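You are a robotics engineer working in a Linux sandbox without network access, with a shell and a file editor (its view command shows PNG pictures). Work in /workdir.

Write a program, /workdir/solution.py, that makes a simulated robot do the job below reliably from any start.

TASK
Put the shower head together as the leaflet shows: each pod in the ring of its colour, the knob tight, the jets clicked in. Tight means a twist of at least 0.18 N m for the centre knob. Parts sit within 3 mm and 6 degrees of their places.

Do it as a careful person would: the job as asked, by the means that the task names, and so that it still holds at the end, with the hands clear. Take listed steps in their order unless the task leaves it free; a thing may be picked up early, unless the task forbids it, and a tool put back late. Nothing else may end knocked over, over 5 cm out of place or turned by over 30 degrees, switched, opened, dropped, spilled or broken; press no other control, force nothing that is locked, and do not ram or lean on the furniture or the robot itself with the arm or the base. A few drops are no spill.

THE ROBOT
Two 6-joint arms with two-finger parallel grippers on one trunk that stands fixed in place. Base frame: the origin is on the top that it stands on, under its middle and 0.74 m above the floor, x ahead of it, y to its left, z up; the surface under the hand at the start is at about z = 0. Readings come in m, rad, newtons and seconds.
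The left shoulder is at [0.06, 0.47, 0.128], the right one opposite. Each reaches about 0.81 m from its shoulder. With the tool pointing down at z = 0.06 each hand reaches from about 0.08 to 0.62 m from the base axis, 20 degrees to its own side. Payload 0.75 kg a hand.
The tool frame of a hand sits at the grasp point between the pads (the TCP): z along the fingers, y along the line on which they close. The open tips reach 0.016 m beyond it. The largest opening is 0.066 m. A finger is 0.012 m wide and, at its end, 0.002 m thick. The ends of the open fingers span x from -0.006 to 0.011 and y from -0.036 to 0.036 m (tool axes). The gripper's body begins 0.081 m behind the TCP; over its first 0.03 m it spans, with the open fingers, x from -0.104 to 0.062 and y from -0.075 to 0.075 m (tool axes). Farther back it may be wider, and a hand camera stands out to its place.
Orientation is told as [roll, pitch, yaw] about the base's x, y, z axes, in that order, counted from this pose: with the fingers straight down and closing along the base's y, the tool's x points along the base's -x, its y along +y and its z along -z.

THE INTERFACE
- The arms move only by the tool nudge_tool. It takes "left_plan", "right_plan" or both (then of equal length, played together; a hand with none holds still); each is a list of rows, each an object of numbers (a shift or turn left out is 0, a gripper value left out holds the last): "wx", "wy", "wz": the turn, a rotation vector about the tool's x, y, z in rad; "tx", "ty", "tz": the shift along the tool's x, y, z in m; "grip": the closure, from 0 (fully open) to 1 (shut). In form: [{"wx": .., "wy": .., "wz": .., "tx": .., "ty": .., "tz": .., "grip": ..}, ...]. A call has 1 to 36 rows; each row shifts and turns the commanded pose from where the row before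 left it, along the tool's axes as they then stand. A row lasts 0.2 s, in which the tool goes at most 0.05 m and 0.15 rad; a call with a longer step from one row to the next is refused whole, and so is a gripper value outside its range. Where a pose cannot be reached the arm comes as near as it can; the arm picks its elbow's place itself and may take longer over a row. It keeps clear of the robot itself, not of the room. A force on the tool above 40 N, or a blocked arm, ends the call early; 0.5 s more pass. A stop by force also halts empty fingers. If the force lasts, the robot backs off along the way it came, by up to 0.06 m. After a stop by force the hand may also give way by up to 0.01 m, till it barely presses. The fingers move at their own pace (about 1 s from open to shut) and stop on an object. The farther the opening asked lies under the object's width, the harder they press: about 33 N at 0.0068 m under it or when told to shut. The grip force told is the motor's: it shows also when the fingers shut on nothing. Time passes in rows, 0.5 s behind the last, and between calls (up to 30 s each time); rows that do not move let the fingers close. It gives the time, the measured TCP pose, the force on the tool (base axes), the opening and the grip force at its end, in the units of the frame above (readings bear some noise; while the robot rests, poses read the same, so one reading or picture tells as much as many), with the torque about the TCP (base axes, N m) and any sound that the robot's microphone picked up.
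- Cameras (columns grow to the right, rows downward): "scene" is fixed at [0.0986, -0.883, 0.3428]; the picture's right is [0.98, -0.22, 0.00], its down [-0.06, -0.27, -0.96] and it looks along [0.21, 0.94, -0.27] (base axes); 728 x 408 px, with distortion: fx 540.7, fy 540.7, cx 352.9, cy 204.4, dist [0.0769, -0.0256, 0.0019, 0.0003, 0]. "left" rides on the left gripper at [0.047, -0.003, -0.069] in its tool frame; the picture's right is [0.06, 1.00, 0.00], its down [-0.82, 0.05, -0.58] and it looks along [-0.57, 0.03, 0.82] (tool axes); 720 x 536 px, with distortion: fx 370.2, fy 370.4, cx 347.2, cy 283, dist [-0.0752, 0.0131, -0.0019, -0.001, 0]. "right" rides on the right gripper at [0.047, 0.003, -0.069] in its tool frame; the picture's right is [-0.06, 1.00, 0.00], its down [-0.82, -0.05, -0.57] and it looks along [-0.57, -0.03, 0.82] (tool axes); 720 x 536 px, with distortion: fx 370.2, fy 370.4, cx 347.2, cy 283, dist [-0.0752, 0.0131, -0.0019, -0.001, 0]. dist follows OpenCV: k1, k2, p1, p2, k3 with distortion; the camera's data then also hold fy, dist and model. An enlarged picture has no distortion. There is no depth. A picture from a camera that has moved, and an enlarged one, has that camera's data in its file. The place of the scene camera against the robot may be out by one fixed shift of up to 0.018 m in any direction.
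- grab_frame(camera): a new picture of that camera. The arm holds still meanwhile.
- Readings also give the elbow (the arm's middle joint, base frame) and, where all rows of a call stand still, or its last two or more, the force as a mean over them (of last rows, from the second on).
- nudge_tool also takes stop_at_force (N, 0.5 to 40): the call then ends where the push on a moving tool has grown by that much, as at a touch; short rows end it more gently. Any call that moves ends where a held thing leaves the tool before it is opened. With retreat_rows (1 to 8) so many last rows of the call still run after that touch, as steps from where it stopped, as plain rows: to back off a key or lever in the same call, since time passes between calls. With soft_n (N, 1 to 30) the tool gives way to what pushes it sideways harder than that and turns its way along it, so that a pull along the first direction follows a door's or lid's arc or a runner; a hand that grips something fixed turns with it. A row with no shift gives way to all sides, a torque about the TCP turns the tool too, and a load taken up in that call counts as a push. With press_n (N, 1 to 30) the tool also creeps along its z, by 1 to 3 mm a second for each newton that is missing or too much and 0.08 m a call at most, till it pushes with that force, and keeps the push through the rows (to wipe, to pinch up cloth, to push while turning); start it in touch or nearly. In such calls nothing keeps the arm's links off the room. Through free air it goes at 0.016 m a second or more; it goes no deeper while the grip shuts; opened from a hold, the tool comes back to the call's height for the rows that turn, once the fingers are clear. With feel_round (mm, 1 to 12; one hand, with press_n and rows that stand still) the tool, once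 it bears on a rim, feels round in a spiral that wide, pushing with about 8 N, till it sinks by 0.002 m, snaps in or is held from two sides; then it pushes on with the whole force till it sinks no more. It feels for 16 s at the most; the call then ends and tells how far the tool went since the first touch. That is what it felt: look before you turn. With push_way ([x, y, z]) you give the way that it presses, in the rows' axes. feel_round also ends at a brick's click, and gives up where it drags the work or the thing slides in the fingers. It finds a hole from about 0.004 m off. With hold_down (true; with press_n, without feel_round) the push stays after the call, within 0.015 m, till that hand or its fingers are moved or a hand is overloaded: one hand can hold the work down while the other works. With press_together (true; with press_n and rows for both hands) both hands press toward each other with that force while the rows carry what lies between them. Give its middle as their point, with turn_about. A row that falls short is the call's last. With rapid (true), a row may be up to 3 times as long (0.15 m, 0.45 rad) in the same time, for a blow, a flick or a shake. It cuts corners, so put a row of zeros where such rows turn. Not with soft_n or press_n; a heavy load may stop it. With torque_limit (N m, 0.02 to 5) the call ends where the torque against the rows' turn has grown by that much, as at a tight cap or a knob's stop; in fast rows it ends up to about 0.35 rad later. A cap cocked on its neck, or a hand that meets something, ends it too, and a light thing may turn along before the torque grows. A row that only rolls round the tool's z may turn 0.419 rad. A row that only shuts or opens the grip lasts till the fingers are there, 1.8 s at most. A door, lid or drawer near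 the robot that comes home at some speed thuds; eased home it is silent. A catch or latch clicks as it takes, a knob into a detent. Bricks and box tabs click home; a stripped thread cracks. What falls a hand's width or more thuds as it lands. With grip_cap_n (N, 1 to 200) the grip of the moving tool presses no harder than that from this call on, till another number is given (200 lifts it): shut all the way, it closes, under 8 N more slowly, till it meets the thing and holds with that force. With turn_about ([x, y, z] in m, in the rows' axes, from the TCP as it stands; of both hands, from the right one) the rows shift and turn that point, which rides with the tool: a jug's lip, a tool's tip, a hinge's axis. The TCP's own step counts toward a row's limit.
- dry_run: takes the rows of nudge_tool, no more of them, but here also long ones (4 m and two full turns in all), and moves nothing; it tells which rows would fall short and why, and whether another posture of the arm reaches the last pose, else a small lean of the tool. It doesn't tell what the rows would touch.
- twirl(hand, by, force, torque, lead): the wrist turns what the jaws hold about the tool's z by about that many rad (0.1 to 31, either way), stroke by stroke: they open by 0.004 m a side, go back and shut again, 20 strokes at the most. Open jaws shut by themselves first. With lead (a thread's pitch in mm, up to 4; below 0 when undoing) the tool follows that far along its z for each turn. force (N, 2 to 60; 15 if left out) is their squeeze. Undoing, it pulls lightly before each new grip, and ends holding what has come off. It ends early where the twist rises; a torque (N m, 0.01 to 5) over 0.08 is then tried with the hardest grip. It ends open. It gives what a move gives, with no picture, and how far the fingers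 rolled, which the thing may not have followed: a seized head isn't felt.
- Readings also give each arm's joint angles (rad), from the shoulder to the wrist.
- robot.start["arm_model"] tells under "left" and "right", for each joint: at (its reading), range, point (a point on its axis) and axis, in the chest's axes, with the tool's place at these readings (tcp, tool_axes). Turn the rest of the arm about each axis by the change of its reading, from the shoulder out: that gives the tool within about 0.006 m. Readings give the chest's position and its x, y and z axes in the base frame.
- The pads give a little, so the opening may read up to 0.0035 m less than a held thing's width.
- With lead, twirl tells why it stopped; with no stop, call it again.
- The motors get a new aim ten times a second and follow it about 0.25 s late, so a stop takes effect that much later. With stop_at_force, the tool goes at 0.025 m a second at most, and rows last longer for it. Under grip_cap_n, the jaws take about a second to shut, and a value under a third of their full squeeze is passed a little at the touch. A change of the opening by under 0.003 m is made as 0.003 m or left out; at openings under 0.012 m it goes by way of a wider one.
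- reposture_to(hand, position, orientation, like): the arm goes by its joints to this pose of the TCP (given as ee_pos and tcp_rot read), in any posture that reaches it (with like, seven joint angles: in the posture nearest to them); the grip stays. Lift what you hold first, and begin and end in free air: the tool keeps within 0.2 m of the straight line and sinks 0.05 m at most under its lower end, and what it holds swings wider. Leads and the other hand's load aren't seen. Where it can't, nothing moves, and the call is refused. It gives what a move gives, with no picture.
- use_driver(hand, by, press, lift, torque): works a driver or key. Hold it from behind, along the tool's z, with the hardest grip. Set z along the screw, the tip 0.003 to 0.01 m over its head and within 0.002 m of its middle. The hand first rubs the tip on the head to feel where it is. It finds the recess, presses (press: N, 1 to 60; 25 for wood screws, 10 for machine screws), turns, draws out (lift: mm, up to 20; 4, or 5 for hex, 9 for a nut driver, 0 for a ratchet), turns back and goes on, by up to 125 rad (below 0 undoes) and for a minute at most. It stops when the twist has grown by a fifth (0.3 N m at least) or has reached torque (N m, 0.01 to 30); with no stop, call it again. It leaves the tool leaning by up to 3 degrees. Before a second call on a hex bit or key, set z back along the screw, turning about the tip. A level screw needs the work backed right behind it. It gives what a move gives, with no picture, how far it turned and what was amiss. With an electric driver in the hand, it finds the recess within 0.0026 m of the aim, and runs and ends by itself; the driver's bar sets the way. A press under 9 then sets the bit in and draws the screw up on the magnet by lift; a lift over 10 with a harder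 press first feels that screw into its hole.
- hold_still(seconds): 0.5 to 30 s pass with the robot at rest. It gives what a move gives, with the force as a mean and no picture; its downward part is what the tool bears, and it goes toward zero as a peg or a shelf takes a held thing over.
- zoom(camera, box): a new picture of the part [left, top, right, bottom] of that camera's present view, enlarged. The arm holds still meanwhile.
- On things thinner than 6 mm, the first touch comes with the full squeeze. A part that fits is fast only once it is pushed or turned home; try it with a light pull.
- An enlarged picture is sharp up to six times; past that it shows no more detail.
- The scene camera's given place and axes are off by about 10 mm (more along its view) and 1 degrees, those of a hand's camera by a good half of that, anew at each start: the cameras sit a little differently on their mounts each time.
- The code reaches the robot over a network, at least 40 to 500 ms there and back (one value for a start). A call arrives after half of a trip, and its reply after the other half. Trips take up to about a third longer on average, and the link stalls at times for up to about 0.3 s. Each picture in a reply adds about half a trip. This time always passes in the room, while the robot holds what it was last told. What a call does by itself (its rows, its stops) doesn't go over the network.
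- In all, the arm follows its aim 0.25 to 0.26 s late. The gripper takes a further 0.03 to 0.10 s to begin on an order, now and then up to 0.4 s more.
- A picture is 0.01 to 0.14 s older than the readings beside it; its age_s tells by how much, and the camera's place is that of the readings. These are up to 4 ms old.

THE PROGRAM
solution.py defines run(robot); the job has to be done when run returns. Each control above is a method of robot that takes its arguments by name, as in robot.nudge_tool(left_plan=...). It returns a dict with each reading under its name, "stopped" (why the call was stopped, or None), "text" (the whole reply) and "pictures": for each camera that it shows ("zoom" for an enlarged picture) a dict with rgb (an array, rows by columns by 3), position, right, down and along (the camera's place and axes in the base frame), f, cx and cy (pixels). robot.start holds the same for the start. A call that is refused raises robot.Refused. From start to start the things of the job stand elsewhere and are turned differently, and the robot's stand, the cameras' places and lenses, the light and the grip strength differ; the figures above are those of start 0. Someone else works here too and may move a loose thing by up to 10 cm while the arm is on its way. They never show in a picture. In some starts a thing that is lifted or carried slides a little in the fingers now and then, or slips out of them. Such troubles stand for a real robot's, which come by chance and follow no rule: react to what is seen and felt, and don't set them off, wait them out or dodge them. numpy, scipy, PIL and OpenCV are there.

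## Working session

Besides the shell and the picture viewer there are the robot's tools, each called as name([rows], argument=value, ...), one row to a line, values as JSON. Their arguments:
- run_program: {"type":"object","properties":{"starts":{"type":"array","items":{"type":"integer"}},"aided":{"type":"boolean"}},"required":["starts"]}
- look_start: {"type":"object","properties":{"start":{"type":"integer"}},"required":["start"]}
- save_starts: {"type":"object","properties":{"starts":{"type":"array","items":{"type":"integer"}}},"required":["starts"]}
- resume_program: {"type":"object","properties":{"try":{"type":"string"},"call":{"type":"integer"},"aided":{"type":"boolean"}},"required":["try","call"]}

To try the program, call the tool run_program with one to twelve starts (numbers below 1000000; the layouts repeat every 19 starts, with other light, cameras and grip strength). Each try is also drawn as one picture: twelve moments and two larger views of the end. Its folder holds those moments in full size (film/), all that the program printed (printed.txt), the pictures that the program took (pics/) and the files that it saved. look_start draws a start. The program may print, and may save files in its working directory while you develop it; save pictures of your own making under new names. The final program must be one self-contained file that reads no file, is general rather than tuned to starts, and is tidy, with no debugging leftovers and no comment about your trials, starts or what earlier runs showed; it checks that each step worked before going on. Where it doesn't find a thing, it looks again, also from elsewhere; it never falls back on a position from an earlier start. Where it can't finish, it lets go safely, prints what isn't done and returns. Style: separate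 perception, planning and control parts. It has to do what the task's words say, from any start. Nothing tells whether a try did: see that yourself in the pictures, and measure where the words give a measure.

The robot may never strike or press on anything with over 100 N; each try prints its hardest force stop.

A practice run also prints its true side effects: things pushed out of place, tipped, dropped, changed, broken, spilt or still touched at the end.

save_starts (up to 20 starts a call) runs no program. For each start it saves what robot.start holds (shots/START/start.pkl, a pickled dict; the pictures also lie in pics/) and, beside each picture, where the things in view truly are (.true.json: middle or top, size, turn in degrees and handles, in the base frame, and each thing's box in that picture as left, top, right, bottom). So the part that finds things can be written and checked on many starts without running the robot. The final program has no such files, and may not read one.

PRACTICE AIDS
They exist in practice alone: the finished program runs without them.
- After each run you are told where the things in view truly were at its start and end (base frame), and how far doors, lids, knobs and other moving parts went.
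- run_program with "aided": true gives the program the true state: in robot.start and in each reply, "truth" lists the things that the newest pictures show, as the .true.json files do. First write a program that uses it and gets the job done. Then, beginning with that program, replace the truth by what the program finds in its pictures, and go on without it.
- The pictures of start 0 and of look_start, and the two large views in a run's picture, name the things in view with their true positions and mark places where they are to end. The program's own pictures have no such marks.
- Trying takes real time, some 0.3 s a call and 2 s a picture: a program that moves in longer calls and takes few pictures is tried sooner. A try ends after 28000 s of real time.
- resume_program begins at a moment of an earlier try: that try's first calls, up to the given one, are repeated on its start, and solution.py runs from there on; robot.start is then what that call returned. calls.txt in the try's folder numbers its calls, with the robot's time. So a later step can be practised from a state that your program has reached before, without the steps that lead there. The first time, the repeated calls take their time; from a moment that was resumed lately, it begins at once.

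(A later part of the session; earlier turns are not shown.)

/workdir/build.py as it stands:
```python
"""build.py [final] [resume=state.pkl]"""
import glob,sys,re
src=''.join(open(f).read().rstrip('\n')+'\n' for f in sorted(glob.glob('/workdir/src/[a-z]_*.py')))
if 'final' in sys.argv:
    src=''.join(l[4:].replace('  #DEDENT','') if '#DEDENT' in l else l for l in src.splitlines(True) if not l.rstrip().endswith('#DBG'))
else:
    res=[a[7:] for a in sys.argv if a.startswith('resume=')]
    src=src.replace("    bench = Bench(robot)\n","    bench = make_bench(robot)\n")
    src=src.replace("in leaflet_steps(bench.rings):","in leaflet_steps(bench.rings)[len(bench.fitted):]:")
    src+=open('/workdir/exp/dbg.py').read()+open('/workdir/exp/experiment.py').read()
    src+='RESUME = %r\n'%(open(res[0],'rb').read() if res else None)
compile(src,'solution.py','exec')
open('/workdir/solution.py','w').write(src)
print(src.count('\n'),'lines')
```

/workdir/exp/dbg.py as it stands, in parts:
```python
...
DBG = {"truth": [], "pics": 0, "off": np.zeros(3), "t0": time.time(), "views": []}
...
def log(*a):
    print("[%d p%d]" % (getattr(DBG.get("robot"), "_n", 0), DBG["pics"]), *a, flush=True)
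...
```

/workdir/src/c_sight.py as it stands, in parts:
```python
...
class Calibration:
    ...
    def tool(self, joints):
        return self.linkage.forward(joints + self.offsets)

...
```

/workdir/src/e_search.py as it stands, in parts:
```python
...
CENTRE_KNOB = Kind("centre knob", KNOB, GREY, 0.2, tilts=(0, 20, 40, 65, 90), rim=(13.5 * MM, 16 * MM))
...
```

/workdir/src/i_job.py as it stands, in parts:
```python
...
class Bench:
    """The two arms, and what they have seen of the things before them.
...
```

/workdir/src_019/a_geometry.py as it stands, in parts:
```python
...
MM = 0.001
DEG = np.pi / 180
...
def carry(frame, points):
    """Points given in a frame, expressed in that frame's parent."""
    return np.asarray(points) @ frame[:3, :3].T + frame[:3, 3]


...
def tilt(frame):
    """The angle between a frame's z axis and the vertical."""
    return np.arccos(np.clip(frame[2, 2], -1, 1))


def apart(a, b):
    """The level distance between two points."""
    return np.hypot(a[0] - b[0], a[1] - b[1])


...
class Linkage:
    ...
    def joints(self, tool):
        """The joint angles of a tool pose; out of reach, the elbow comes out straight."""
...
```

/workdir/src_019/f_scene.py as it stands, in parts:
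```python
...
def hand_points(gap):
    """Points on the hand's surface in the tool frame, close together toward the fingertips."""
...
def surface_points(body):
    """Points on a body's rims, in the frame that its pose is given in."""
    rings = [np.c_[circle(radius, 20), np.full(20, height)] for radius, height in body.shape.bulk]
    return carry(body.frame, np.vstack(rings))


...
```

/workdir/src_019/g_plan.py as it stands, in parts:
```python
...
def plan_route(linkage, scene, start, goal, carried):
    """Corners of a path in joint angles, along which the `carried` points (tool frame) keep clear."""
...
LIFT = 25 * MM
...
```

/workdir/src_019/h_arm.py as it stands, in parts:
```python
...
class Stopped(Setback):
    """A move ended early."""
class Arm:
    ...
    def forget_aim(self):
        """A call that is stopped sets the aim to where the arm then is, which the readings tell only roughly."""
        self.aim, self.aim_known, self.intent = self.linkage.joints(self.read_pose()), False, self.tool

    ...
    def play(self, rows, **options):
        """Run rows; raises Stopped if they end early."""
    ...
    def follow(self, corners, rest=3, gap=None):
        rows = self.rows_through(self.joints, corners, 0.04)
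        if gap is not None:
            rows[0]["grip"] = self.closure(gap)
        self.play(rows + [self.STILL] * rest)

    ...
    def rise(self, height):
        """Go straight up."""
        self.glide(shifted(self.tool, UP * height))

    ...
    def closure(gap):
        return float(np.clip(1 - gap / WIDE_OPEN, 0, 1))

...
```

```bash
cd /workdir && grep -l "left the tool" runs/*/printed.txt; for f in $(grep -l "left the tool" runs/01[6-9]*/printed.txt); do grep -B6 -A14 -m1 "left the tool" $f | cut -c1-200; done; cat exp/lines.py; grep -h "in hand 0.[345]" runs/020_start{39,41,49,56}/printed.txt -B1 -A0 | cut -c1-170
```

```text
runs/016_start4/printed.txt
runs/018_start18/printed.txt
[38 p6]    EXP stroke [1.71 0.92 0.59] roll 2.593/2.600 [-1.2, -1.4, 10.3] [-0.04, 0.12, 0.03] gap 28.5 []
[41 p6]    EXP back [3.21 1.13 3.39] roll -2.609/-2.607 [-0.6, -1.4, -0.7] [-0.03, -0.04, 0.02] gap 35.5 []
[44 p6]    EXP stroke [1.81 1.42 1.88] roll 2.591/2.600 [-0.4, 3.4, 1.3] [-0.07, -0.03, 0.05] gap 28.5 []
[47 p6]    EXP back [2.82 1.33 5.17] roll -2.616/-2.609 [-3.5, -2.7, -0.5] [0.01, -0.08, -0.02] gap 36.3 []
[50 p6]    EXP stroke [2.21 2.22 3.75] roll 2.587/2.600 [-2.2, -0.3, 3.5] [-0.06, -0.13, 0.06] gap 28.5 []
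[53 p6]    EXP back [4.32 2.75 7.43] roll -2.614/-2.613 [2.9, 2.9, 0.9] [0.0, 0.02, 0.01] gap 36.3 []
[55 p6] SETBACK the right arm stopped: stopped in row 6 (right hand): the held thing left the tool; the commanded pose is now the measured one
[63 p8] inspect right centre knob score 0.77 col 0.72 [416.47 -69.97  75.  ] tilt 0.8 | truth off [-0.53  0.03 -2.  ] tilt 0
[67 p10]    bowl 0.82 [ 1.52  0.91 -0.06] -0.19 heading -0.17
[67 p10] seat check centre knob score 0.60 col 0.72 [416.56 -70.04  75.09] tilt 1.0 | truth off [-0.44 -0.04 -1.91] tilt 0
[67 p10]    off seat [ 0.11 -0.57  3.05] 0.93
[67 p10] ===== jet t=2400 clock=2233.6
[71 p12] inspect right jet score 0.90 col 0.94 [ 240.92 -160.2    18.69] tilt 0.6 | truth off [-0.08 -0.2  -1.31] tilt 0
[71 p12] errand right SEAT merit -1.8 open 27 psi 0 slant 1 t=2410
[73 p13]   hover 0.67 [ 0.2 -0.2  0. ]
[74 p13]     line_up [-0.54  0.89 -0.8 ] yaw 0.23 elbow 1.78
[76 p13]   at grasp [0.23 1.7  0.91]
[77 p13]   gap 11.3 13.0 28.8 [0.43 1.83 0.01]
[80 p14]   in hand 0.82 [ 4.75  0.   15.51] -> [ 4.4   0.12 15.35] axis [ -0.11  -0.   -57.3 ] -> [ -0.02   0.15 -57.3 ]
[81 p14]     line_up [ 0.32 -0.02  1.  ] yaw -0.04 elbow 0.37
[82 p15]   in hand 0.80 [ 4.4   0.12 15.35] -> [ 4.48  0.13 15.27] axis [ -0.02   0.15 -57.3 ] -> [ -0.2    0.04 -57.3 ]
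[742 p226] inspect right jet score 0.73 col 0.50 [ 264.48 -458.88    6.31] tilt 0.6 | truth off [-3.52 -1.88 -1.69] tilt 0 bear -0.7
[742 p226] errand right SEAT merit -6.0 open 27 psi 0 slant 1 t=3494
[744 p227]   hover 0.63 [0. 0. 0.]
[746 p227]     line_up [ 0.72  0.76 -0.84] yaw 0.14 elbow 2.35
[750 p227]   closed in [2.31 0.59 2.4 ]
[751 p227]   gap 11.8 13.0 31.3 [7.55 0.48 2.51]
[752 p227]   >> ['stopped in row 3 (right hand): the held thing left the tool; the commanded pose is now the measured one']
[752 p227] SETBACK stopped in row 3 (right hand): the held thing left the tool; the commanded pose is now the measured one
[762 p230] inspect right jet score 0.80 col 0.85 [ 274.27 -458.84    5.61] tilt 51.0 | truth off [-3.73 -2.84 -1.39] tilt 51 bear -0.7
[762 p230] errand right to [ 380.05 -330.02   18.05] tilt 0 merit -16.9 open 20 psi 30 slant 35 t=3565
[764 p231]   hover 0.60 [0.2 0.2 0. ]
[766 p231]     line_up [ 0.43 -0.51 -0.93] yaw 0.57 elbow 2.01
[768 p231]   closed in [ 0.8  -0.39  0.89]
[769 p231]   gap 11.8 13.0 31.3 [-0.26  0.47  2.35]
[772 p232]   in hand 0.88 [ 2.01  0.   17.79] -> [ 0.85 -0.04 17.04] axis [ 28.58   0.   -49.66] -> [ 28.07  -0.21 -49.95]
[774 p232]     line_up [ 1.48 -0.4  -0.23] yaw 0.39 elbow 1.64
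[775 p232]     line_up [ 0.02  0.05 -0.  ] yaw 0.33 elbow 1.65
[776 p233]   in hand 0.89 [ 0.85 -0.04 17.04] -> [ 0.88 -0.04 17.01] axis [ 28.07  -0.21 -49.95] -> [ 28.05  -0.2  -49.96]
[777 p233]    sunk [ 0.77  0.3  -0.26] [1.2, -1.1, 7.2]
[778 p233]    pushed [ 0.78  0.27 -0.27] [1.9, -0.1, 8.1]
[785 p235] inspect right jet score 0.76 col 0.94 [ 380.91 -329.56   18.28] tilt 0.5 | truth off [-3.09 -3.56 -1.72] tilt 0 bear 0.2
import sys,re,glob
run,s,a,b=sys.argv[1:]
for l in open(f'/workdir/runs/{int(run):03d}_start{s}/printed.txt'):
    m=re.match(r'\[(\d+) ',l)
    if m and int(a)<=int(m[1])<=int(b): print(re.sub(' +',' ',l.rstrip())[:200])
[255 p81]     line_up [ 0.69 -0.07 -0.4 ] yaw 0.28 elbow 1.09
[256 p82]   in hand 0.38 [ 4.71  0.08 13.66] -> [ 7.65 -0.04  8.87] axis [-19.66   0.06 -53.82] -> [-21.53  -0.28 -53.1 ]
--
[230 p72]     line_up [ 0.7  -0.27 -2.79] yaw -0.15 elbow 0.55
[231 p73]   in hand 0.45 [ 3.7   0.26 15.64] -> [ 5.52  0.93 12.75] axis [-10.27   0.25 -56.37] -> [-12.11  -2.51 -55.94]
--
[115 p48]     line_up [-0.42 -0.76 -1.53] yaw 0.10 elbow 0.89
[116 p49]   in hand 0.36 [ 4.14 -0.1  15.53] -> [ 5.87 -0.35 13.13] axis [-10.18  -0.05 -56.38] -> [-11.12   0.48 -56.2 ]
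--
[210 p69]     line_up [ 0.46 -0.29 -0.36] yaw 0.13 elbow 0.93
[211 p70]   in hand 0.35 [ 2.71 -0.09 15.64] -> [ 2.78 -0.13 15.57] axis [-10.11  -0.45 -56.4 ] -> [-10.86   0.05 -56.26]
--
[142 p55]     line_up [0.74 0.15 0.73] yaw 0.21 elbow 1.17
[143 p56]   in hand 0.57 [ 3.88 -0.02 14.89] -> [ 3.8  -0.   15.01] axis [-10.15   0.37 -56.39] -> [-10.23   0.18 -56.37]
--
[194 p67]     line_up [ 0.08 -0.35 -0.31] yaw 0.11 elbow 1.16
[195 p68]   in hand 0.45 [ 3.34 -0.   14.55] -> [ 3.44  0.06 14.29] axis [-10.09  -0.23 -56.4 ] -> [ -9.45  -0.04 -56.51]
```

```bash
cd /workdir && cat > exp/experiment.py <<'E'
# practice only: let a carried part go, to exercise the recovery code
_move = Bench.move
def _faulty_move(self, arm, tool, gap=None, rest=3):
    if "rng" not in DBG:
        DBG["rng"] = np.random.default_rng(int(abs(sum(arm.robot.start["right_ee_pos"]) * 1e5) + arm.robot.start["pictures"]["right"]["rgb"].sum()))
        DBG["drops"] = 0
    rng = DBG["rng"]
    if arm.held is not None and DBG["drops"] < 4 and apart(tool[:3, 3], arm.tool[:3, 3]) > 0.03 and self.stock.get(CENTRE_KNOB) is not None \
            and not (self.stock[CENTRE_KNOB] and tilt(self.stock[CENTRE_KNOB][0].frame) > 20 * DEG and not DBG["drops"]) \
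            and rng.random() < (0.13 if len(self.fitted) < 4 else 0.3):
        DBG["drops"] += 1
        share = min(rng.uniform(0.1, 1.1), 1)
        corners = [arm.joints] + list(plan_route(arm.linkage, self.scene, arm.joints, arm.linkage.joints(tool), np.vstack([hand_points(arm.gap), surface_points(arm.held)])))
        at = share * (len(corners) - 1) * 0.999
        k = int(at)
        arm.follow(corners[1:k + 1] + [corners[k] + (corners[k + 1] - corners[k]) * (at - k)], rest=0)
        log("INJECTED DROP at", carry(arm.tool, arm.held.middle) / MM, "share %.2f" % share)
        arm.play([{"grip": arm.closure(arm.gap + 0.006)}, {"grip": 1.0}])
        arm.forget_aim()
        arm.rise(LIFT)
        raise Stopped("the held thing left the tool (injected)")
    return _move(self, arm, tool, gap, rest)
Bench.move = _faulty_move
E
python build.py
```

```text
2369 lines
```

run_program(starts=[68,40,46,51,53,54,48,44], aided=true)

```text
start 68: the program ran to its end; ended at 1664 s after 646 calls; force stops 0; side effects: none; picture: runs/021_start68/film.png
truly, at the start (base frame, m): clay bead pod middle [0.273, 0.126, 0.02], turned 22.0 degrees; mineral bead pod middle [0.177, 0.175, 0.008], turned 38.0 degrees; carbon bead pod middle [0.239, 0.197, 0.02], turned -78.0 degrees; flow limiter middle [0.319, 0.078, 0.02], turned -122.0 degrees; channel plate middle [0.399, 0.27, 0.018], turned 14.0 degrees; massage rotor middle [0.453, 0.022, 0.018], turned -95.0 degrees; spray plate middle [0.405, -0.225, 0.019], turned -90.0 degrees; jet nozzle middle [0.388, 0.018, 0.02], turned -75.0 degrees; jet nozzle middle [0.213, -0.206, 0.008], turned 107.0 degrees; jet nozzle middle [0.185, -0.234, 0.008], turned 95.0 degrees; jet nozzle middle [0.469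, -0.386, 0.02], turned 153.0 degrees; centre knob middle [0.307, -0.409, 0.016], turned -19.0 degrees; shower head body middle [0.354, -0.07, 0.044], turned -90.0 degrees; shower head parts board middle [0.36, -0.07, 0.015], turned -90.0 degrees; shower head leaflet middle [0.616, -0.028, 0.133], turned -88.0 degrees; small yellow t-shirt middle [0.295, 0.417, 0.03], its own corners (two of the hem, then the upper outer ends) [[0.241, 0.401, 0.001], [0.254, 0.463, 0.001], [0.277, 0.512, 0.001], [0.34, 0.399, 0.001]], the middle of its top edge [0.283, 0.468, 0.033], 21% lying open
truly, at the end (base frame, m): clay bead pod middle [0.416, -0.099, 0.026], turned -160.0 degrees; flow limiter middle [0.387, -0.07, 0.026], turned -2.0 degrees; channel plate middle [0.416, -0.07, 0.042], turned -90.0 degrees; massage rotor middle [0.416, -0.07, 0.044], turned -95.0 degrees; spray plate middle [0.416, -0.07, 0.058], turned -90.0 degrees; jet nozzle middle [0.44, -0.046, 0.059], turned -74.0 degrees; jet nozzle middle [0.392, -0.046, 0.059], turned 84.0 degrees; jet nozzle middle [0.392, -0.094, 0.059], turned 94.0 degrees; jet nozzle middle [0.44, -0.094, 0.059], turned 100.0 degrees; centre knob middle [0.416, -0.07, 0.073], turned 62.0 degrees; small yellow t-shirt middle [0.295, 0.417, 0.03], its own corners (two of the hem, then the upper outer ends) [[0.241, 0.401, 0.001], [0.254, 0.463, 0.001], [0.277, 0.512, 0.001], [0.34, 0.399, 0.001]], the middle of its top edge [0.283, 0.468, 0.033], 21% lying open; hand towel middle [0.116, -0.659, 0.433], its own corners [[-0.005, -0.662, 0.305], [0.234, -0.669, 0.307], [0.232, -0.646, 0.315], [-0.002, -0.651, 0.316]], 6% lying open; shower head body middle [0.355, -0.07, 0.044], turned -90.0 degrees; shower head parts board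 middle [0.36, -0.07, 0.015], turned -90.0 degrees
 1.39] 0.97
[591 p148] ===== fasten t=2564 clock=1507.1
[594 p148]     line_up [1.31 1.65 0.92] yaw -0.00 elbow 1.01
[595 p148]     line_up [-0.55  0.55 -0.09] yaw 0.06 elbow 1.02
[597 p148]    press 6 [-0.18  0.87  1.21] [1.2, 1.1, 14.8] slant 0
[598 p148]   >> ['heard: snap']
[598 p148]    press 10 [-0.38  0.5   0.13] [-0.1, 0.2, 16.5] slant 0
[604 p150]    bowl [0.94 0.88] [-0.01  0.01  0.07] [-0.01  0.09] [0.94 0.92] heading -0.04
[604 p150] seat check jet score 0.82 col 0.81 [385.29 -89.4   61.73] tilt 1.6 | truth off [-6.71  4.6   2.73] tilt 0 
[604 p150]    off seat [0.31 0.22 0.19] 1.46
[604 p150] ===== jet t=2611 clock=1543.3
[608 p152] inspect right jet score 0.91 col 0.79 [ 465.32 -381.07   22.39] tilt 0.3 | truth off [-3.68  4.93  2.39] tilt 0 bear 0.2
[608 p152] errand right SEAT merit -2.1 open 27 psi 0 slant 0 t=2624
[610 p153]   hover 0.65 0.91 [-0.8  0.2  0. ] [ 0.6  -0.06  0.77]
[612 p153]     line_up [ 1.9  -0.47  0.23] yaw 0.07 elbow 1.56
[613 p153]     line_up [ 0.    0.29 -0.2 ] yaw 0.17 elbow 1.57
[616 p153]   closed in [ 0.31 -0.1   0.44] [0.3, -0.3, 1.0]
[617 p153]   gap 11.8 13.0 23.5 [-0.15 -0.38  0.06]
[620 p154]   in hand 0.88 [ 2.19  0.   15.55] -> [ 2.94 -0.62 15.23] axis [  0.09  -0.   -57.3 ] -> [ -0.23   0.07 -57.3 ]
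[622 p154]     line_up [1.36 0.75 0.81] yaw -0.01 elbow 0.81
[623 p154]     line_up [ 0.66  0.03 -0.38] yaw 0.13 elbow 0.82
[624 p155]   in hand 0.87 [ 2.94 -0.62 15.23] -> [ 2.96 -0.62 15.22] axis [ -0.23   0.07 -57.3 ] -> [ -0.28   0.07 -57.3 ]
[625 p155]    sunk [1.17 0.43 1.11] [1.5, 2.0, 12.6]
[626 p155]    pushed [1.07 0.33 1.01] [0.3, 1.1, 13.4]
[633 p157]    bowl [0.95 0.86] [ 0.16  0.3  -0.22] [0.09 0.2 ] [0.95 0.89] heading 0.09
[633 p157] seat check jet score 0.77 col 0.74 [433.82 -89.04  62.99] tilt 0.5 | truth off [-6.18  4.96  2.99] tilt 0 
[633 p157]    off seat [0.43 0.12 1.45] 0.19
[633 p157] ===== fasten t=2715 clock=1622.5
[636 p157]     line_up [1.42 1.51 1.23] yaw 0.11 elbow 0.78
[637 p157]     line_up [ 0.24 -0.34 -1.35] yaw 0.10 elbow 0.79
[639 p157]    press 6 [ 0.59 -0.13  1.53] [2.7, 1.4, 13.3] slant 0
[640 p157]   >> ['heard: snap']
[640 p157]    press 10 [ 0.27 -0.34  0.35] [2.8, 3.1, 13.4] slant 0
[646 p159]    bowl [0.95 0.88] [ 0.07 -0.17  0.17] [-0.07  0.05] [0.95 0.92] heading 0.07
[646 p159] seat check jet score 0.70 col 0.60 [433.42 -89.35  61.99] tilt 0.1 | truth off [-6.58  4.65  2.99] tilt 0 
[646 p159]    off seat [-0.09  0.04  0.28] 0.42
The shower head is put together.

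start 40: the program ran to its end; ended at 1236 s after 379 calls; force stops 10, the hardest at 46 N; side effects: none; picture: runs/021_start40/film.png
truly, at the start (base frame, m): clay bead pod middle [0.228, 0.08, 0.02], turned 59.0 degrees; mineral bead pod middle [0.192, -0.174, 0.008], turned 28.0 degrees; carbon bead pod middle [0.188, 0.226, 0.008], turned -128.0 degrees; flow limiter middle [0.459, 0.031, 0.02], turned 66.0 degrees; channel plate middle [0.429, 0.267, 0.019], turned 103.0 degrees; massage rotor middle [0.4, 0.129, 0.018], turned -132.0 degrees; spray plate middle [0.361, -0.24, 0.019], turned 161.0 degrees; jet nozzle middle [0.275, -0.21, 0.022], turned -90.0 degrees; jet nozzle middle [0.24, -0.395, 0.02], turned 162.0 degrees; jet nozzle middle [0.188, -0.22, 0.008], turned 42.0 degrees; jet nozzle middle [0.314, -0.331, 0.02], turned -169.0 degrees; centre knob middle [0.474, -0.388, 0.021], turned 101.0 degrees; shower head body middle [0.354, -0.07, 0.044], turned -90.0 degrees; shower head parts board middle [0.36, -0.07, 0.015], turned -90.0 degrees; shower head leaflet middle [0.613, -0.143, 0.133], turned -91.0 degrees; small yellow t-shirt middle [0.295, 0.417, 0.03], its own corners (two of the hem, then the upper outer ends) [[0.241, 0.401, 0.001], [0.254, 0.463, 0.001], [0.277, 0.512, 0.001], [0.34, 0.399, 0.001]], the middle of its top edge [0.283, 0.468, 0.033], 21% lying open
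truly, at the end (base frame, m): clay bead pod middle [0.229, 0.082, 0.02], turned 59.0 degrees; mineral bead pod middle [0.192, -0.174, 0.008], turned 28.0 degrees; carbon bead pod middle [0.188, 0.226, 0.008], turned -128.0 degrees; flow limiter middle [0.385, -0.048, 0.025], turned 161.0 degrees; channel plate middle [0.43, 0.269, 0.019], turned 104.0 degrees; massage rotor middle [0.401, 0.131, 0.018], turned -132.0 degrees; spray plate middle [0.362, -0.238, 0.019], turned 161.0 degrees; jet nozzle middle [0.276, -0.208, 0.022], turned -90.0 degrees; jet nozzle middle [0.241, -0.393, 0.02], turned 162.0 degrees; jet nozzle middle [0.188, -0.22, 0.008], turned 42.0 degrees; jet nozzle middle [0.315, -0.329, 0.02], turned -169.0 degrees; centre knob middle [0.475, -0.386, 0.021], turned 101.0 degrees; small yellow t-shirt middle [0.295, 0.417, 0.03], its own corners (two of the hem, then the upper outer ends) [[0.241, 0.401, 0.001], [0.254, 0.463, 0.001], [0.277, 0.512, 0.001], [0.34, 0.399, 0.001]], the middle of its top edge [0.283, 0.468, 0.033], 21% lying open; hand towel middle [0.116, -0.659, 0.433], its own corners [[-0.005, -0.662, 0.305], [0.234, -0.669, 0.307], [0.232, -0.646, 0.315], [-0.002, -0.651, 0.316]], 6% lying open; shower head body middle [0.355, -0.067, 0.044], turned -90.0 degrees; shower head parts board middle [0.361, -0.068, 0.015], turned -90.0 degrees
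.4  0. ] [ 0.13  0.37 -0.72]
[340 p115]     line_up [ 1.98  1.25 16.55] yaw 0.21 elbow 0.92
[341 p115]     line_up [ 0.62  0.36 16.47] yaw 0.04 elbow 0.93
[342 p115]   >> ['stopped in row 8 (right hand): the force on the tool passed its limit at 45 N (the readings are from after the stop); the commanded pose is now the measured one']
[342 p115] SETBACK stopped in row 8 (right hand): the force on the tool passed its limit at 45 N (the readings are from after the stop); the commanded pose is now the measured one
[352 p118] inspect right flow limiter score 0.70 col 0.89 [381.36 -53.12  24.46] tilt 90.6 | truth off [-3.64 -5.12 -0.54] tilt 90 bear -0.8
[352 p118] errand right to [ 320.03 -149.96   18.44] tilt 89 merit -15.9 open 28 psi 90 slant 1 t=2298
[354 p119]   hover 0.54 0.83 [-0.2 -0.4  0. ] [ 0.13  0.37 -0.53]
[356 p119]     line_up [ 0.01  2.65 16.7 ] yaw 0.42 elbow 0.93
[357 p119]     line_up [ 0.63  0.22 16.71] yaw 0.30 elbow 0.94
[358 p119]   >> ['stopped in row 8 (right hand): the force on the tool passed its limit at 45 N (the readings are from after the stop); the commanded pose is now the measured one']
[358 p119] SETBACK stopped in row 8 (right hand): the force on the tool passed its limit at 45 N (the readings are from after the stop); the commanded pose is now the measured one
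[368 p122] inspect right flow limiter score 0.69 col 0.89 [381.52 -53.05  24.37] tilt 90.5 | truth off [-3.48 -5.05 -0.63] tilt 90 bear -0.7
[368 p122] errand right to [ 320.03 -149.96   18.44] tilt 89 merit -16.0 open 28 psi 90 slant 1 t=2402
[370 p123]   hover 0.54 0.82 [-0.6 -0.2  0. ] [ 0.43  0.17 -0.56]
[372 p123]     line_up [ 1.6   1.05 16.77] yaw 0.07 elbow 0.92
[373 p123]     line_up [ 1.73  0.65 16.77] yaw 0.39 elbow 0.93
[374 p123]     line_up [-0.84  0.93 16.79] yaw 0.62 elbow 0.94
[375 p123]   >> ['stopped in row 8 (right hand): the force on the tool passed its limit at 44 N (the readings are from after the stop); the commanded pose is now the measured one']
[375 p123] SETBACK stopped in row 8 (right hand): the force on the tool passed its limit at 44 N (the readings are from after the stop); the commanded pose is now the measured one
Given up, since stopped in row 8 (right hand): the force on the tool passed its limit at 44 N (the readings are from after the stop); the commanded pose is now the measured one.  Not fitted: 1 x flow limiter, 1 x white pod, 1 x black pod, 1 x brown pod, 1 x channel plate, 1 x rotor, 1 x spray plate, 1 x centre knob, 4 x jet.

start 46: the program ran to its end; ended at 2544 s after 941 calls; force stops 1, the hardest at 42 N; side effects: none; picture: runs/021_start46/film.png
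truly, at the start (base frame, m): clay bead pod middle [0.275, 0.155, 0.02], turned -90.0 degrees; mineral bead pod middle [0.209, 0.193, 0.008], turned -61.0 degrees; carbon bead pod middle [0.181, 0.083, 0.008], turned -146.0 degrees; flow limiter middle [0.391, 0.038, 0.02], turned -164.0 degrees; channel plate middle [0.286, 0.243, 0.02], turned -91.0 degrees; massage rotor middle [0.332, 0.081, 0.018], turned 117.0 degrees; spray plate middle [0.429, -0.217, 0.019], turned 162.0 degrees; jet nozzle middle [0.307, -0.156, 0.02], turned -135.0 degrees; jet nozzle middle [0.198, -0.392, 0.008], turned -71.0 degrees; jet nozzle middle [0.208, -0.186, 0.008], turned -124.0 degrees; jet nozzle middle [0.361, -0.337, 0.02], turned -29.0 degrees; centre knob middle [0.467, -0.332, 0.021], turned 53.0 degrees; shower head body middle [0.354, -0.07, 0.044], turned -90.0 degrees; shower head parts board middle [0.36, -0.07, 0.015], turned -90.0 degrees; shower head leaflet middle [0.613, -0.158, 0.133], turned -91.0 degrees; small yellow t-shirt middle [0.295, 0.417, 0.03], its own corners (two of the hem, then the upper outer ends) [[0.241, 0.401, 0.001], [0.254, 0.463, 0.001], [0.277, 0.512, 0.001], [0.34, 0.399, 0.001]], the middle of its top edge [0.283, 0.468, 0.033], 21% lying open
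truly, at the end (base frame, m): clay bead pod middle [0.416, -0.098, 0.026], turned -89.0 degrees; flow limiter middle [0.387, -0.07, 0.026], turned -51.0 degrees; channel plate middle [0.416, -0.069, 0.042], turned -90.0 degrees; massage rotor middle [0.416, -0.069, 0.044], turned 118.0 degrees; spray plate middle [0.416, -0.069, 0.058], turned -91.0 degrees; jet nozzle middle [0.44, -0.045, 0.059], turned -138.0 degrees; jet nozzle middle [0.392, -0.093, 0.059], turned -49.0 degrees; jet nozzle middle [0.44, -0.093, 0.059], turned 3.0 degrees; jet nozzle middle [0.392, -0.045, 0.059], turned -176.0 degrees; centre knob middle [0.416, -0.069, 0.073], turned -40.0 degrees; small yellow t-shirt middle [0.295, 0.417, 0.03], its own corners (two of the hem, then the upper outer ends) [[0.241, 0.401, 0.001], [0.254, 0.463, 0.001], [0.277, 0.512, 0.001], [0.34, 0.399, 0.001]], the middle of its top edge [0.283, 0.468, 0.033], 21% lying open; hand towel middle [0.116, -0.659, 0.433], its own corners [[-0.005, -0.662, 0.305], [0.234, -0.669, 0.307], [0.232, -0.646, 0.315], [-0.002, -0.651, 0.316]], 6% lying open; shower head body middle [0.355, -0.069, 0.044], turned -90.0 degrees; shower head parts board middle [0.36, -0.069, 0.015], turned -90.0 degrees; shower head leaflet middle [0.613, -0.158, 0.133], turned -91.0 degrees
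35.05 -180.05   18.7 ] tilt 0 merit -10.8 open 27 psi 50 slant 39 t=3762
[889 p229]   hover 0.53 0.82 [-0.4  0.2  0. ] [0.02 0.08 0.45]
[891 p229]     line_up [ 0.87  2.06 -0.62] yaw 0.11 elbow 1.00
[893 p229]     line_up [-0.85  0.46  0.48] yaw -0.11 elbow 1.02
[895 p229]   closed in [-0.49  1.09  0.03] [0.1, 1.5, 0.4]
[896 p229]   gap 11.8 13.0 23.7 [-0.66  1.41 -0.29]
[899 p230]   in hand 0.85 [ 3.83  0.   15.63] -> [ 4.18  0.71 15.8 ] axis [-44.08   0.   -36.6 ] -> [-44.2   -0.33 -36.46]
[901 p230]     line_up [ 1.44 -0.65 -0.16] yaw 0.25 elbow 1.46
[902 p230]     line_up [ 1.11 -0.21 -0.06] yaw 0.30 elbow 1.46
[903 p231]   in hand 0.83 [ 4.18  0.71 15.8 ] -> [ 4.18  0.7  15.77] axis [-44.2   -0.33 -36.46] -> [-44.1   -0.35 -36.57]
[904 p231]    sunk [0.71 0.   0.25] [0.1, -2.2, 4.6]
[905 p231]    pushed [0.68 0.08 0.18] [0.9, -0.5, 5.9]
[912 p233] inspect right jet score 0.89 col 0.97 [ 336.56 -179.75   19.  ] tilt 0.3 | truth off [ 0.56 -1.75 -1.  ] tilt 0 bear 0.3
[912 p233] errand right SEAT merit -0.3 open 27 psi 0 slant 0 t=3858
[914 p234]   hover 0.67 0.88 [-0.2  0.2  0. ] [ 0.13  0.17 -0.26]
[916 p234]     line_up [1.26 0.1  0.16] yaw -0.12 elbow 1.60
[917 p234]     line_up [0.33 1.1  0.66] yaw 0.10 elbow 1.60
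[919 p234]   closed in [-0.02  1.97  0.39] [0.4, 0.2, 0.3]
[920 p234]   gap 11.8 13.0 23.9 [-0.1   2.38 -0.12]
[923 p235]   in hand 0.88 [ 4.61  0.   15.37] -> [ 4.1   0.59 15.87] axis [ -0.1   0.  -57.3] -> [ -0.51   2.34 -57.25]
[925 p235]     line_up [0.83 1.05 2.28] yaw 0.12 elbow 0.75
[926 p235]     line_up [0.22 0.22 0.78] yaw 0.30 elbow 0.75
[927 p236]   in hand 0.89 [ 4.1   0.59 15.87] -> [ 4.14  0.62 15.8 ] axis [ -0.51   2.34 -57.25] -> [ -0.61   1.74 -57.27]
[928 p236]    sunk [0.09 0.5  2.68] [1.0, 0.0, 12.4]
[929 p236]    sunk [0.36 0.63 2.46] [-1.5, -0.9, 17.5]
[930 p236]   >> ['heard: snap']
[930 p236]    pushed [ 0.13  0.07 -0.11] [-0.6, 0.1, 5.0]
[937 p238]    bowl [0.86 0.8 ] [ 0.26 -0.05  0.09] [-0.03  0.02] [0.86 0.81] heading -0.84
[937 p238] seat check jet score 0.69 col 0.94 [440.67 -95.64  57.7 ] tilt 0.7 | truth off [ 0.67 -2.64 -1.3 ] tilt 0 
[937 p238]    off seat [-0.02  0.22  0.05] 0.34
[937 p238] ===== fasten t=3954 clock=2532.5
[941 p240]    bowl [0.81 0.84] [ 0.05  0.13 -0.01] [0.04 0.02] [0.82 0.83] heading -0.81
[941 p240] seat check jet score 0.65 col 0.85 [440.76 -95.55  57.71] tilt 0.4 | truth off [ 0.76 -2.55 -1.29] tilt 0 
[941 p240]    off seat [0.02 0.14 0.07] 0.00
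The shower head is put together.

start 51: the program ran to its end; ended at 3390 s after 1189 calls; force stops 0; side effects: none; picture: runs/021_start51/film.png
truly, at the start (base frame, m): clay bead pod middle [0.198, 0.109, 0.011], turned -86.0 degrees; mineral bead pod middle [0.184, 0.166, 0.008], turned 65.0 degrees; carbon bead pod middle [0.252, 0.05, 0.02], turned -147.0 degrees; flow limiter middle [0.287, -0.21, 0.02], turned -20.0 degrees; channel plate middle [0.378, 0.192, 0.02], turned -128.0 degrees; massage rotor middle [0.368, 0.03, 0.018], turned -123.0 degrees; spray plate middle [0.44, -0.273, 0.019], turned 23.0 degrees; jet nozzle middle [0.277, -0.04, 0.02], turned 124.0 degrees; jet nozzle middle [0.228, -0.23, 0.02], turned -103.0 degrees; jet nozzle middle [0.191, -0.249, 0.008], turned 24.0 degrees; jet nozzle middle [0.344, -0.42, 0.02], turned 83.0 degrees; centre knob middle [0.44, -0.392, 0.021], turned -55.0 degrees; small yellow t-shirt middle [0.295, 0.367, 0.03], its own corners (two of the hem, then the upper outer ends) [[0.241, 0.351, 0.001], [0.254, 0.413, 0.001], [0.277, 0.462, 0.001], [0.34, 0.349, 0.001]], the middle of its top edge [0.283, 0.418, 0.033], 21% lying open; shower head body middle [0.354, -0.12, 0.044], turned -90.0 degrees; shower head parts board middle [0.36, -0.12, 0.015], turned -90.0 degrees; shower head leaflet middle [0.633, -0.118, 0.133], turned -89.0 degrees
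truly, at the end (base frame, m): channel plate middle [0.416, -0.12, 0.042], turned -90.0 degrees; spray plate middle [0.416, -0.121, 0.058], turned -90.0 degrees; jet nozzle middle [0.391, -0.097, 0.059], turned 161.0 degrees; jet nozzle middle [0.392, -0.145, 0.059], turned -103.0 degrees; jet nozzle middle [0.44, -0.144, 0.059], turned 2.0 degrees; jet nozzle middle [0.44, -0.096, 0.059], turned 100.0 degrees; centre knob middle [0.416, -0.12, 0.073], turned -66.0 degrees; small yellow t-shirt middle [0.295, 0.367, 0.03], its own corners (two of the hem, then the upper outer ends) [[0.241, 0.351, 0.001], [0.254, 0.413, 0.001], [0.277, 0.462, 0.001], [0.34, 0.349, 0.001]], the middle of its top edge [0.283, 0.418, 0.033], 21% lying open; shower head body middle [0.354, -0.12, 0.044], turned -90.0 degrees; shower head parts board middle [0.36, -0.12, 0.015], turned -90.0 degrees; hand towel middle [0.116, -0.709, 0.433], its own corners [[-0.005, -0.712, 0.305], [0.234, -0.719, 0.307], [0.232, -0.696, 0.315], [-0.002, -0.701, 0.316]], 6% lying open
p319]    press 14 [ 1.28  0.15 -0.79] [0.0, 1.6, 20.0] slant 0
[1144 p321]    bowl [0.92 0.86] [-0.09 -0.1   0.06] [-0.03 -0.26] [0.93 0.89] heading 0.99
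[1144 p321] seat check jet score 0.82 col 0.86 [ 405.59 -141.03   57.29] tilt 0.9 | truth off [13.59  3.97 -1.71] tilt 0 
[1144 p321]    off seat [0.29 0.28 0.05] 1.20
[1144 p321] ===== jet t=4744 clock=3263.9
[1148 p323] inspect right jet score 0.57 col 0.72 [ 205.16 -245.46    7.06] tilt 8.3 | truth off [14.16  3.54 -0.94] tilt 0 bear -0.6
[1148 p323] errand right SEAT merit -1.2 open 27 psi 0 slant 8 t=4756
[1150 p324]   hover 0.48 0.91 [0.4 0.  0. ] [ 0.59 -0.07  0.72]
[1152 p324]     line_up [0.59 0.16 0.27] yaw 0.30 elbow 2.12
[1154 p324]   closed in [1.5  0.55 0.64] [0.4, -0.5, 1.9]
[1155 p324]   gap 11.6 13.0 23.6 [1.01 1.26 0.88]
[1158 p325]   in hand 0.88 [ 2.96  0.   16.39] -> [ 2.85 -0.15 15.15] axis [ -0.    0.  -57.3] -> [  7.87   2.02 -56.72]
[1160 p326]   in hand 0.89 [ 2.85 -0.15 15.15] -> [ 2.87 -0.17 15.11] axis [  7.87   2.02 -56.72] -> [  7.89   2.12 -56.71]
[1162 p326]     line_up [1.78 0.3  0.68] yaw -0.06 elbow 0.99
[1163 p326]     line_up [-0.39  0.37  0.35] yaw 0.18 elbow 1.00
[1164 p327]   in hand 0.90 [ 2.87 -0.17 15.11] -> [ 2.81 -0.13 15.18] axis [  7.89   2.12 -56.71] -> [  8.04   1.66 -56.7 ]
[1165 p327]    sunk [0.42 0.7  3.61] [-0.8, -1.0, 9.0]
[1166 p327]    sunk [0.75 0.3  0.56] [0.2, -2.0, 14.4]
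[1167 p327]    pushed [ 0.36 -0.04  0.9 ] [-0.4, -0.4, 9.6]
[1174 p329]    bowl [0.91 0.84] [ 0.39  0.48 -0.08] [0.42 0.3 ] [0.92 0.86] heading 1.36
[1174 p329] seat check jet score 0.70 col 0.74 [ 453.86 -139.63   58.27] tilt 0.9 | truth off [13.86  4.37 -1.73] tilt 0 
[1174 p329]    off seat [-0.22  0.17  1.3 ] 0.87
[1174 p329] ===== fasten t=4849 clock=3341.9
[1177 p329]     line_up [1.53 0.85 0.62] yaw -0.20 elbow 0.92
[1178 p329]     line_up [-0.56  0.05  0.14] yaw 0.02 elbow 0.94
[1180 p329]    press 6 [ 0.23  0.61 -0.28] [3.4, 2.9, 16.0] slant 0
[1181 p329]    press 10 [ 0.23  0.41 -0.18] [3.4, 3.9, 19.5] slant 0
[1182 p329]    press 14 [ 0.23  0.41 -0.08] [0.8, 0.7, 20.7] slant 0
[1183 p329]   >> ['heard: snap']
[1183 p329]    press 18 [ 0.54  0.11 -0.68] [1.2, 0.1, 22.8] slant 0
[1189 p331]    bowl [0.92 0.89] [-0.45 -0.04  0.09] [-0.16  0.02] [0.93 0.91] heading 1.28
[1189 p331] seat check jet score 0.72 col 0.79 [ 453.52 -139.72   57.29] tilt 0.4 | truth off [13.52  4.28 -1.71] tilt 0 
[1189 p331]    off seat [-0.03  0.11  0.23] 0.38
The shower head is put together.

start 53: the program ran to its end; ended at 2624 s after 991 calls; force stops 0; side effects: none; picture: runs/021_start53/film.png
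truly, at the start (base frame, m): clay bead pod middle [0.199, 0.097, 0.008], turned 168.0 degrees; mineral bead pod middle [0.248, 0.125, 0.02], turned -155.0 degrees; carbon bead pod middle [0.215, 0.212, 0.011], turned -91.0 degrees; flow limiter middle [0.337, 0.134, 0.02], turned -90.0 degrees; channel plate middle [0.341, 0.249, 0.02], turned 78.0 degrees; massage rotor middle [0.453, 0.076, 0.018], turned 50.0 degrees; spray plate middle [0.433, -0.243, 0.019], turned 102.0 degrees; jet nozzle middle [0.308, -0.202, 0.02], turned -94.0 degrees; jet nozzle middle [0.197, -0.196, 0.008], turned -66.0 degrees; jet nozzle middle [0.237, -0.222, 0.02], turned -107.0 degrees; jet nozzle middle [0.444, -0.377, 0.02], turned -142.0 degrees; centre knob middle [0.379, -0.361, 0.021], turned 125.0 degrees; shower head body middle [0.354, -0.07, 0.044], turned -90.0 degrees; shower head parts board middle [0.36, -0.07, 0.015], turned -90.0 degrees; shower head leaflet middle [0.618, -0.127, 0.133], turned -87.0 degrees; small yellow t-shirt middle [0.295, 0.417, 0.03], its own corners (two of the hem, then the upper outer ends) [[0.241, 0.401, 0.001], [0.254, 0.463, 0.001], [0.277, 0.512, 0.001], [0.34, 0.399, 0.001]], the middle of its top edge [0.283, 0.468, 0.033], 21% lying open
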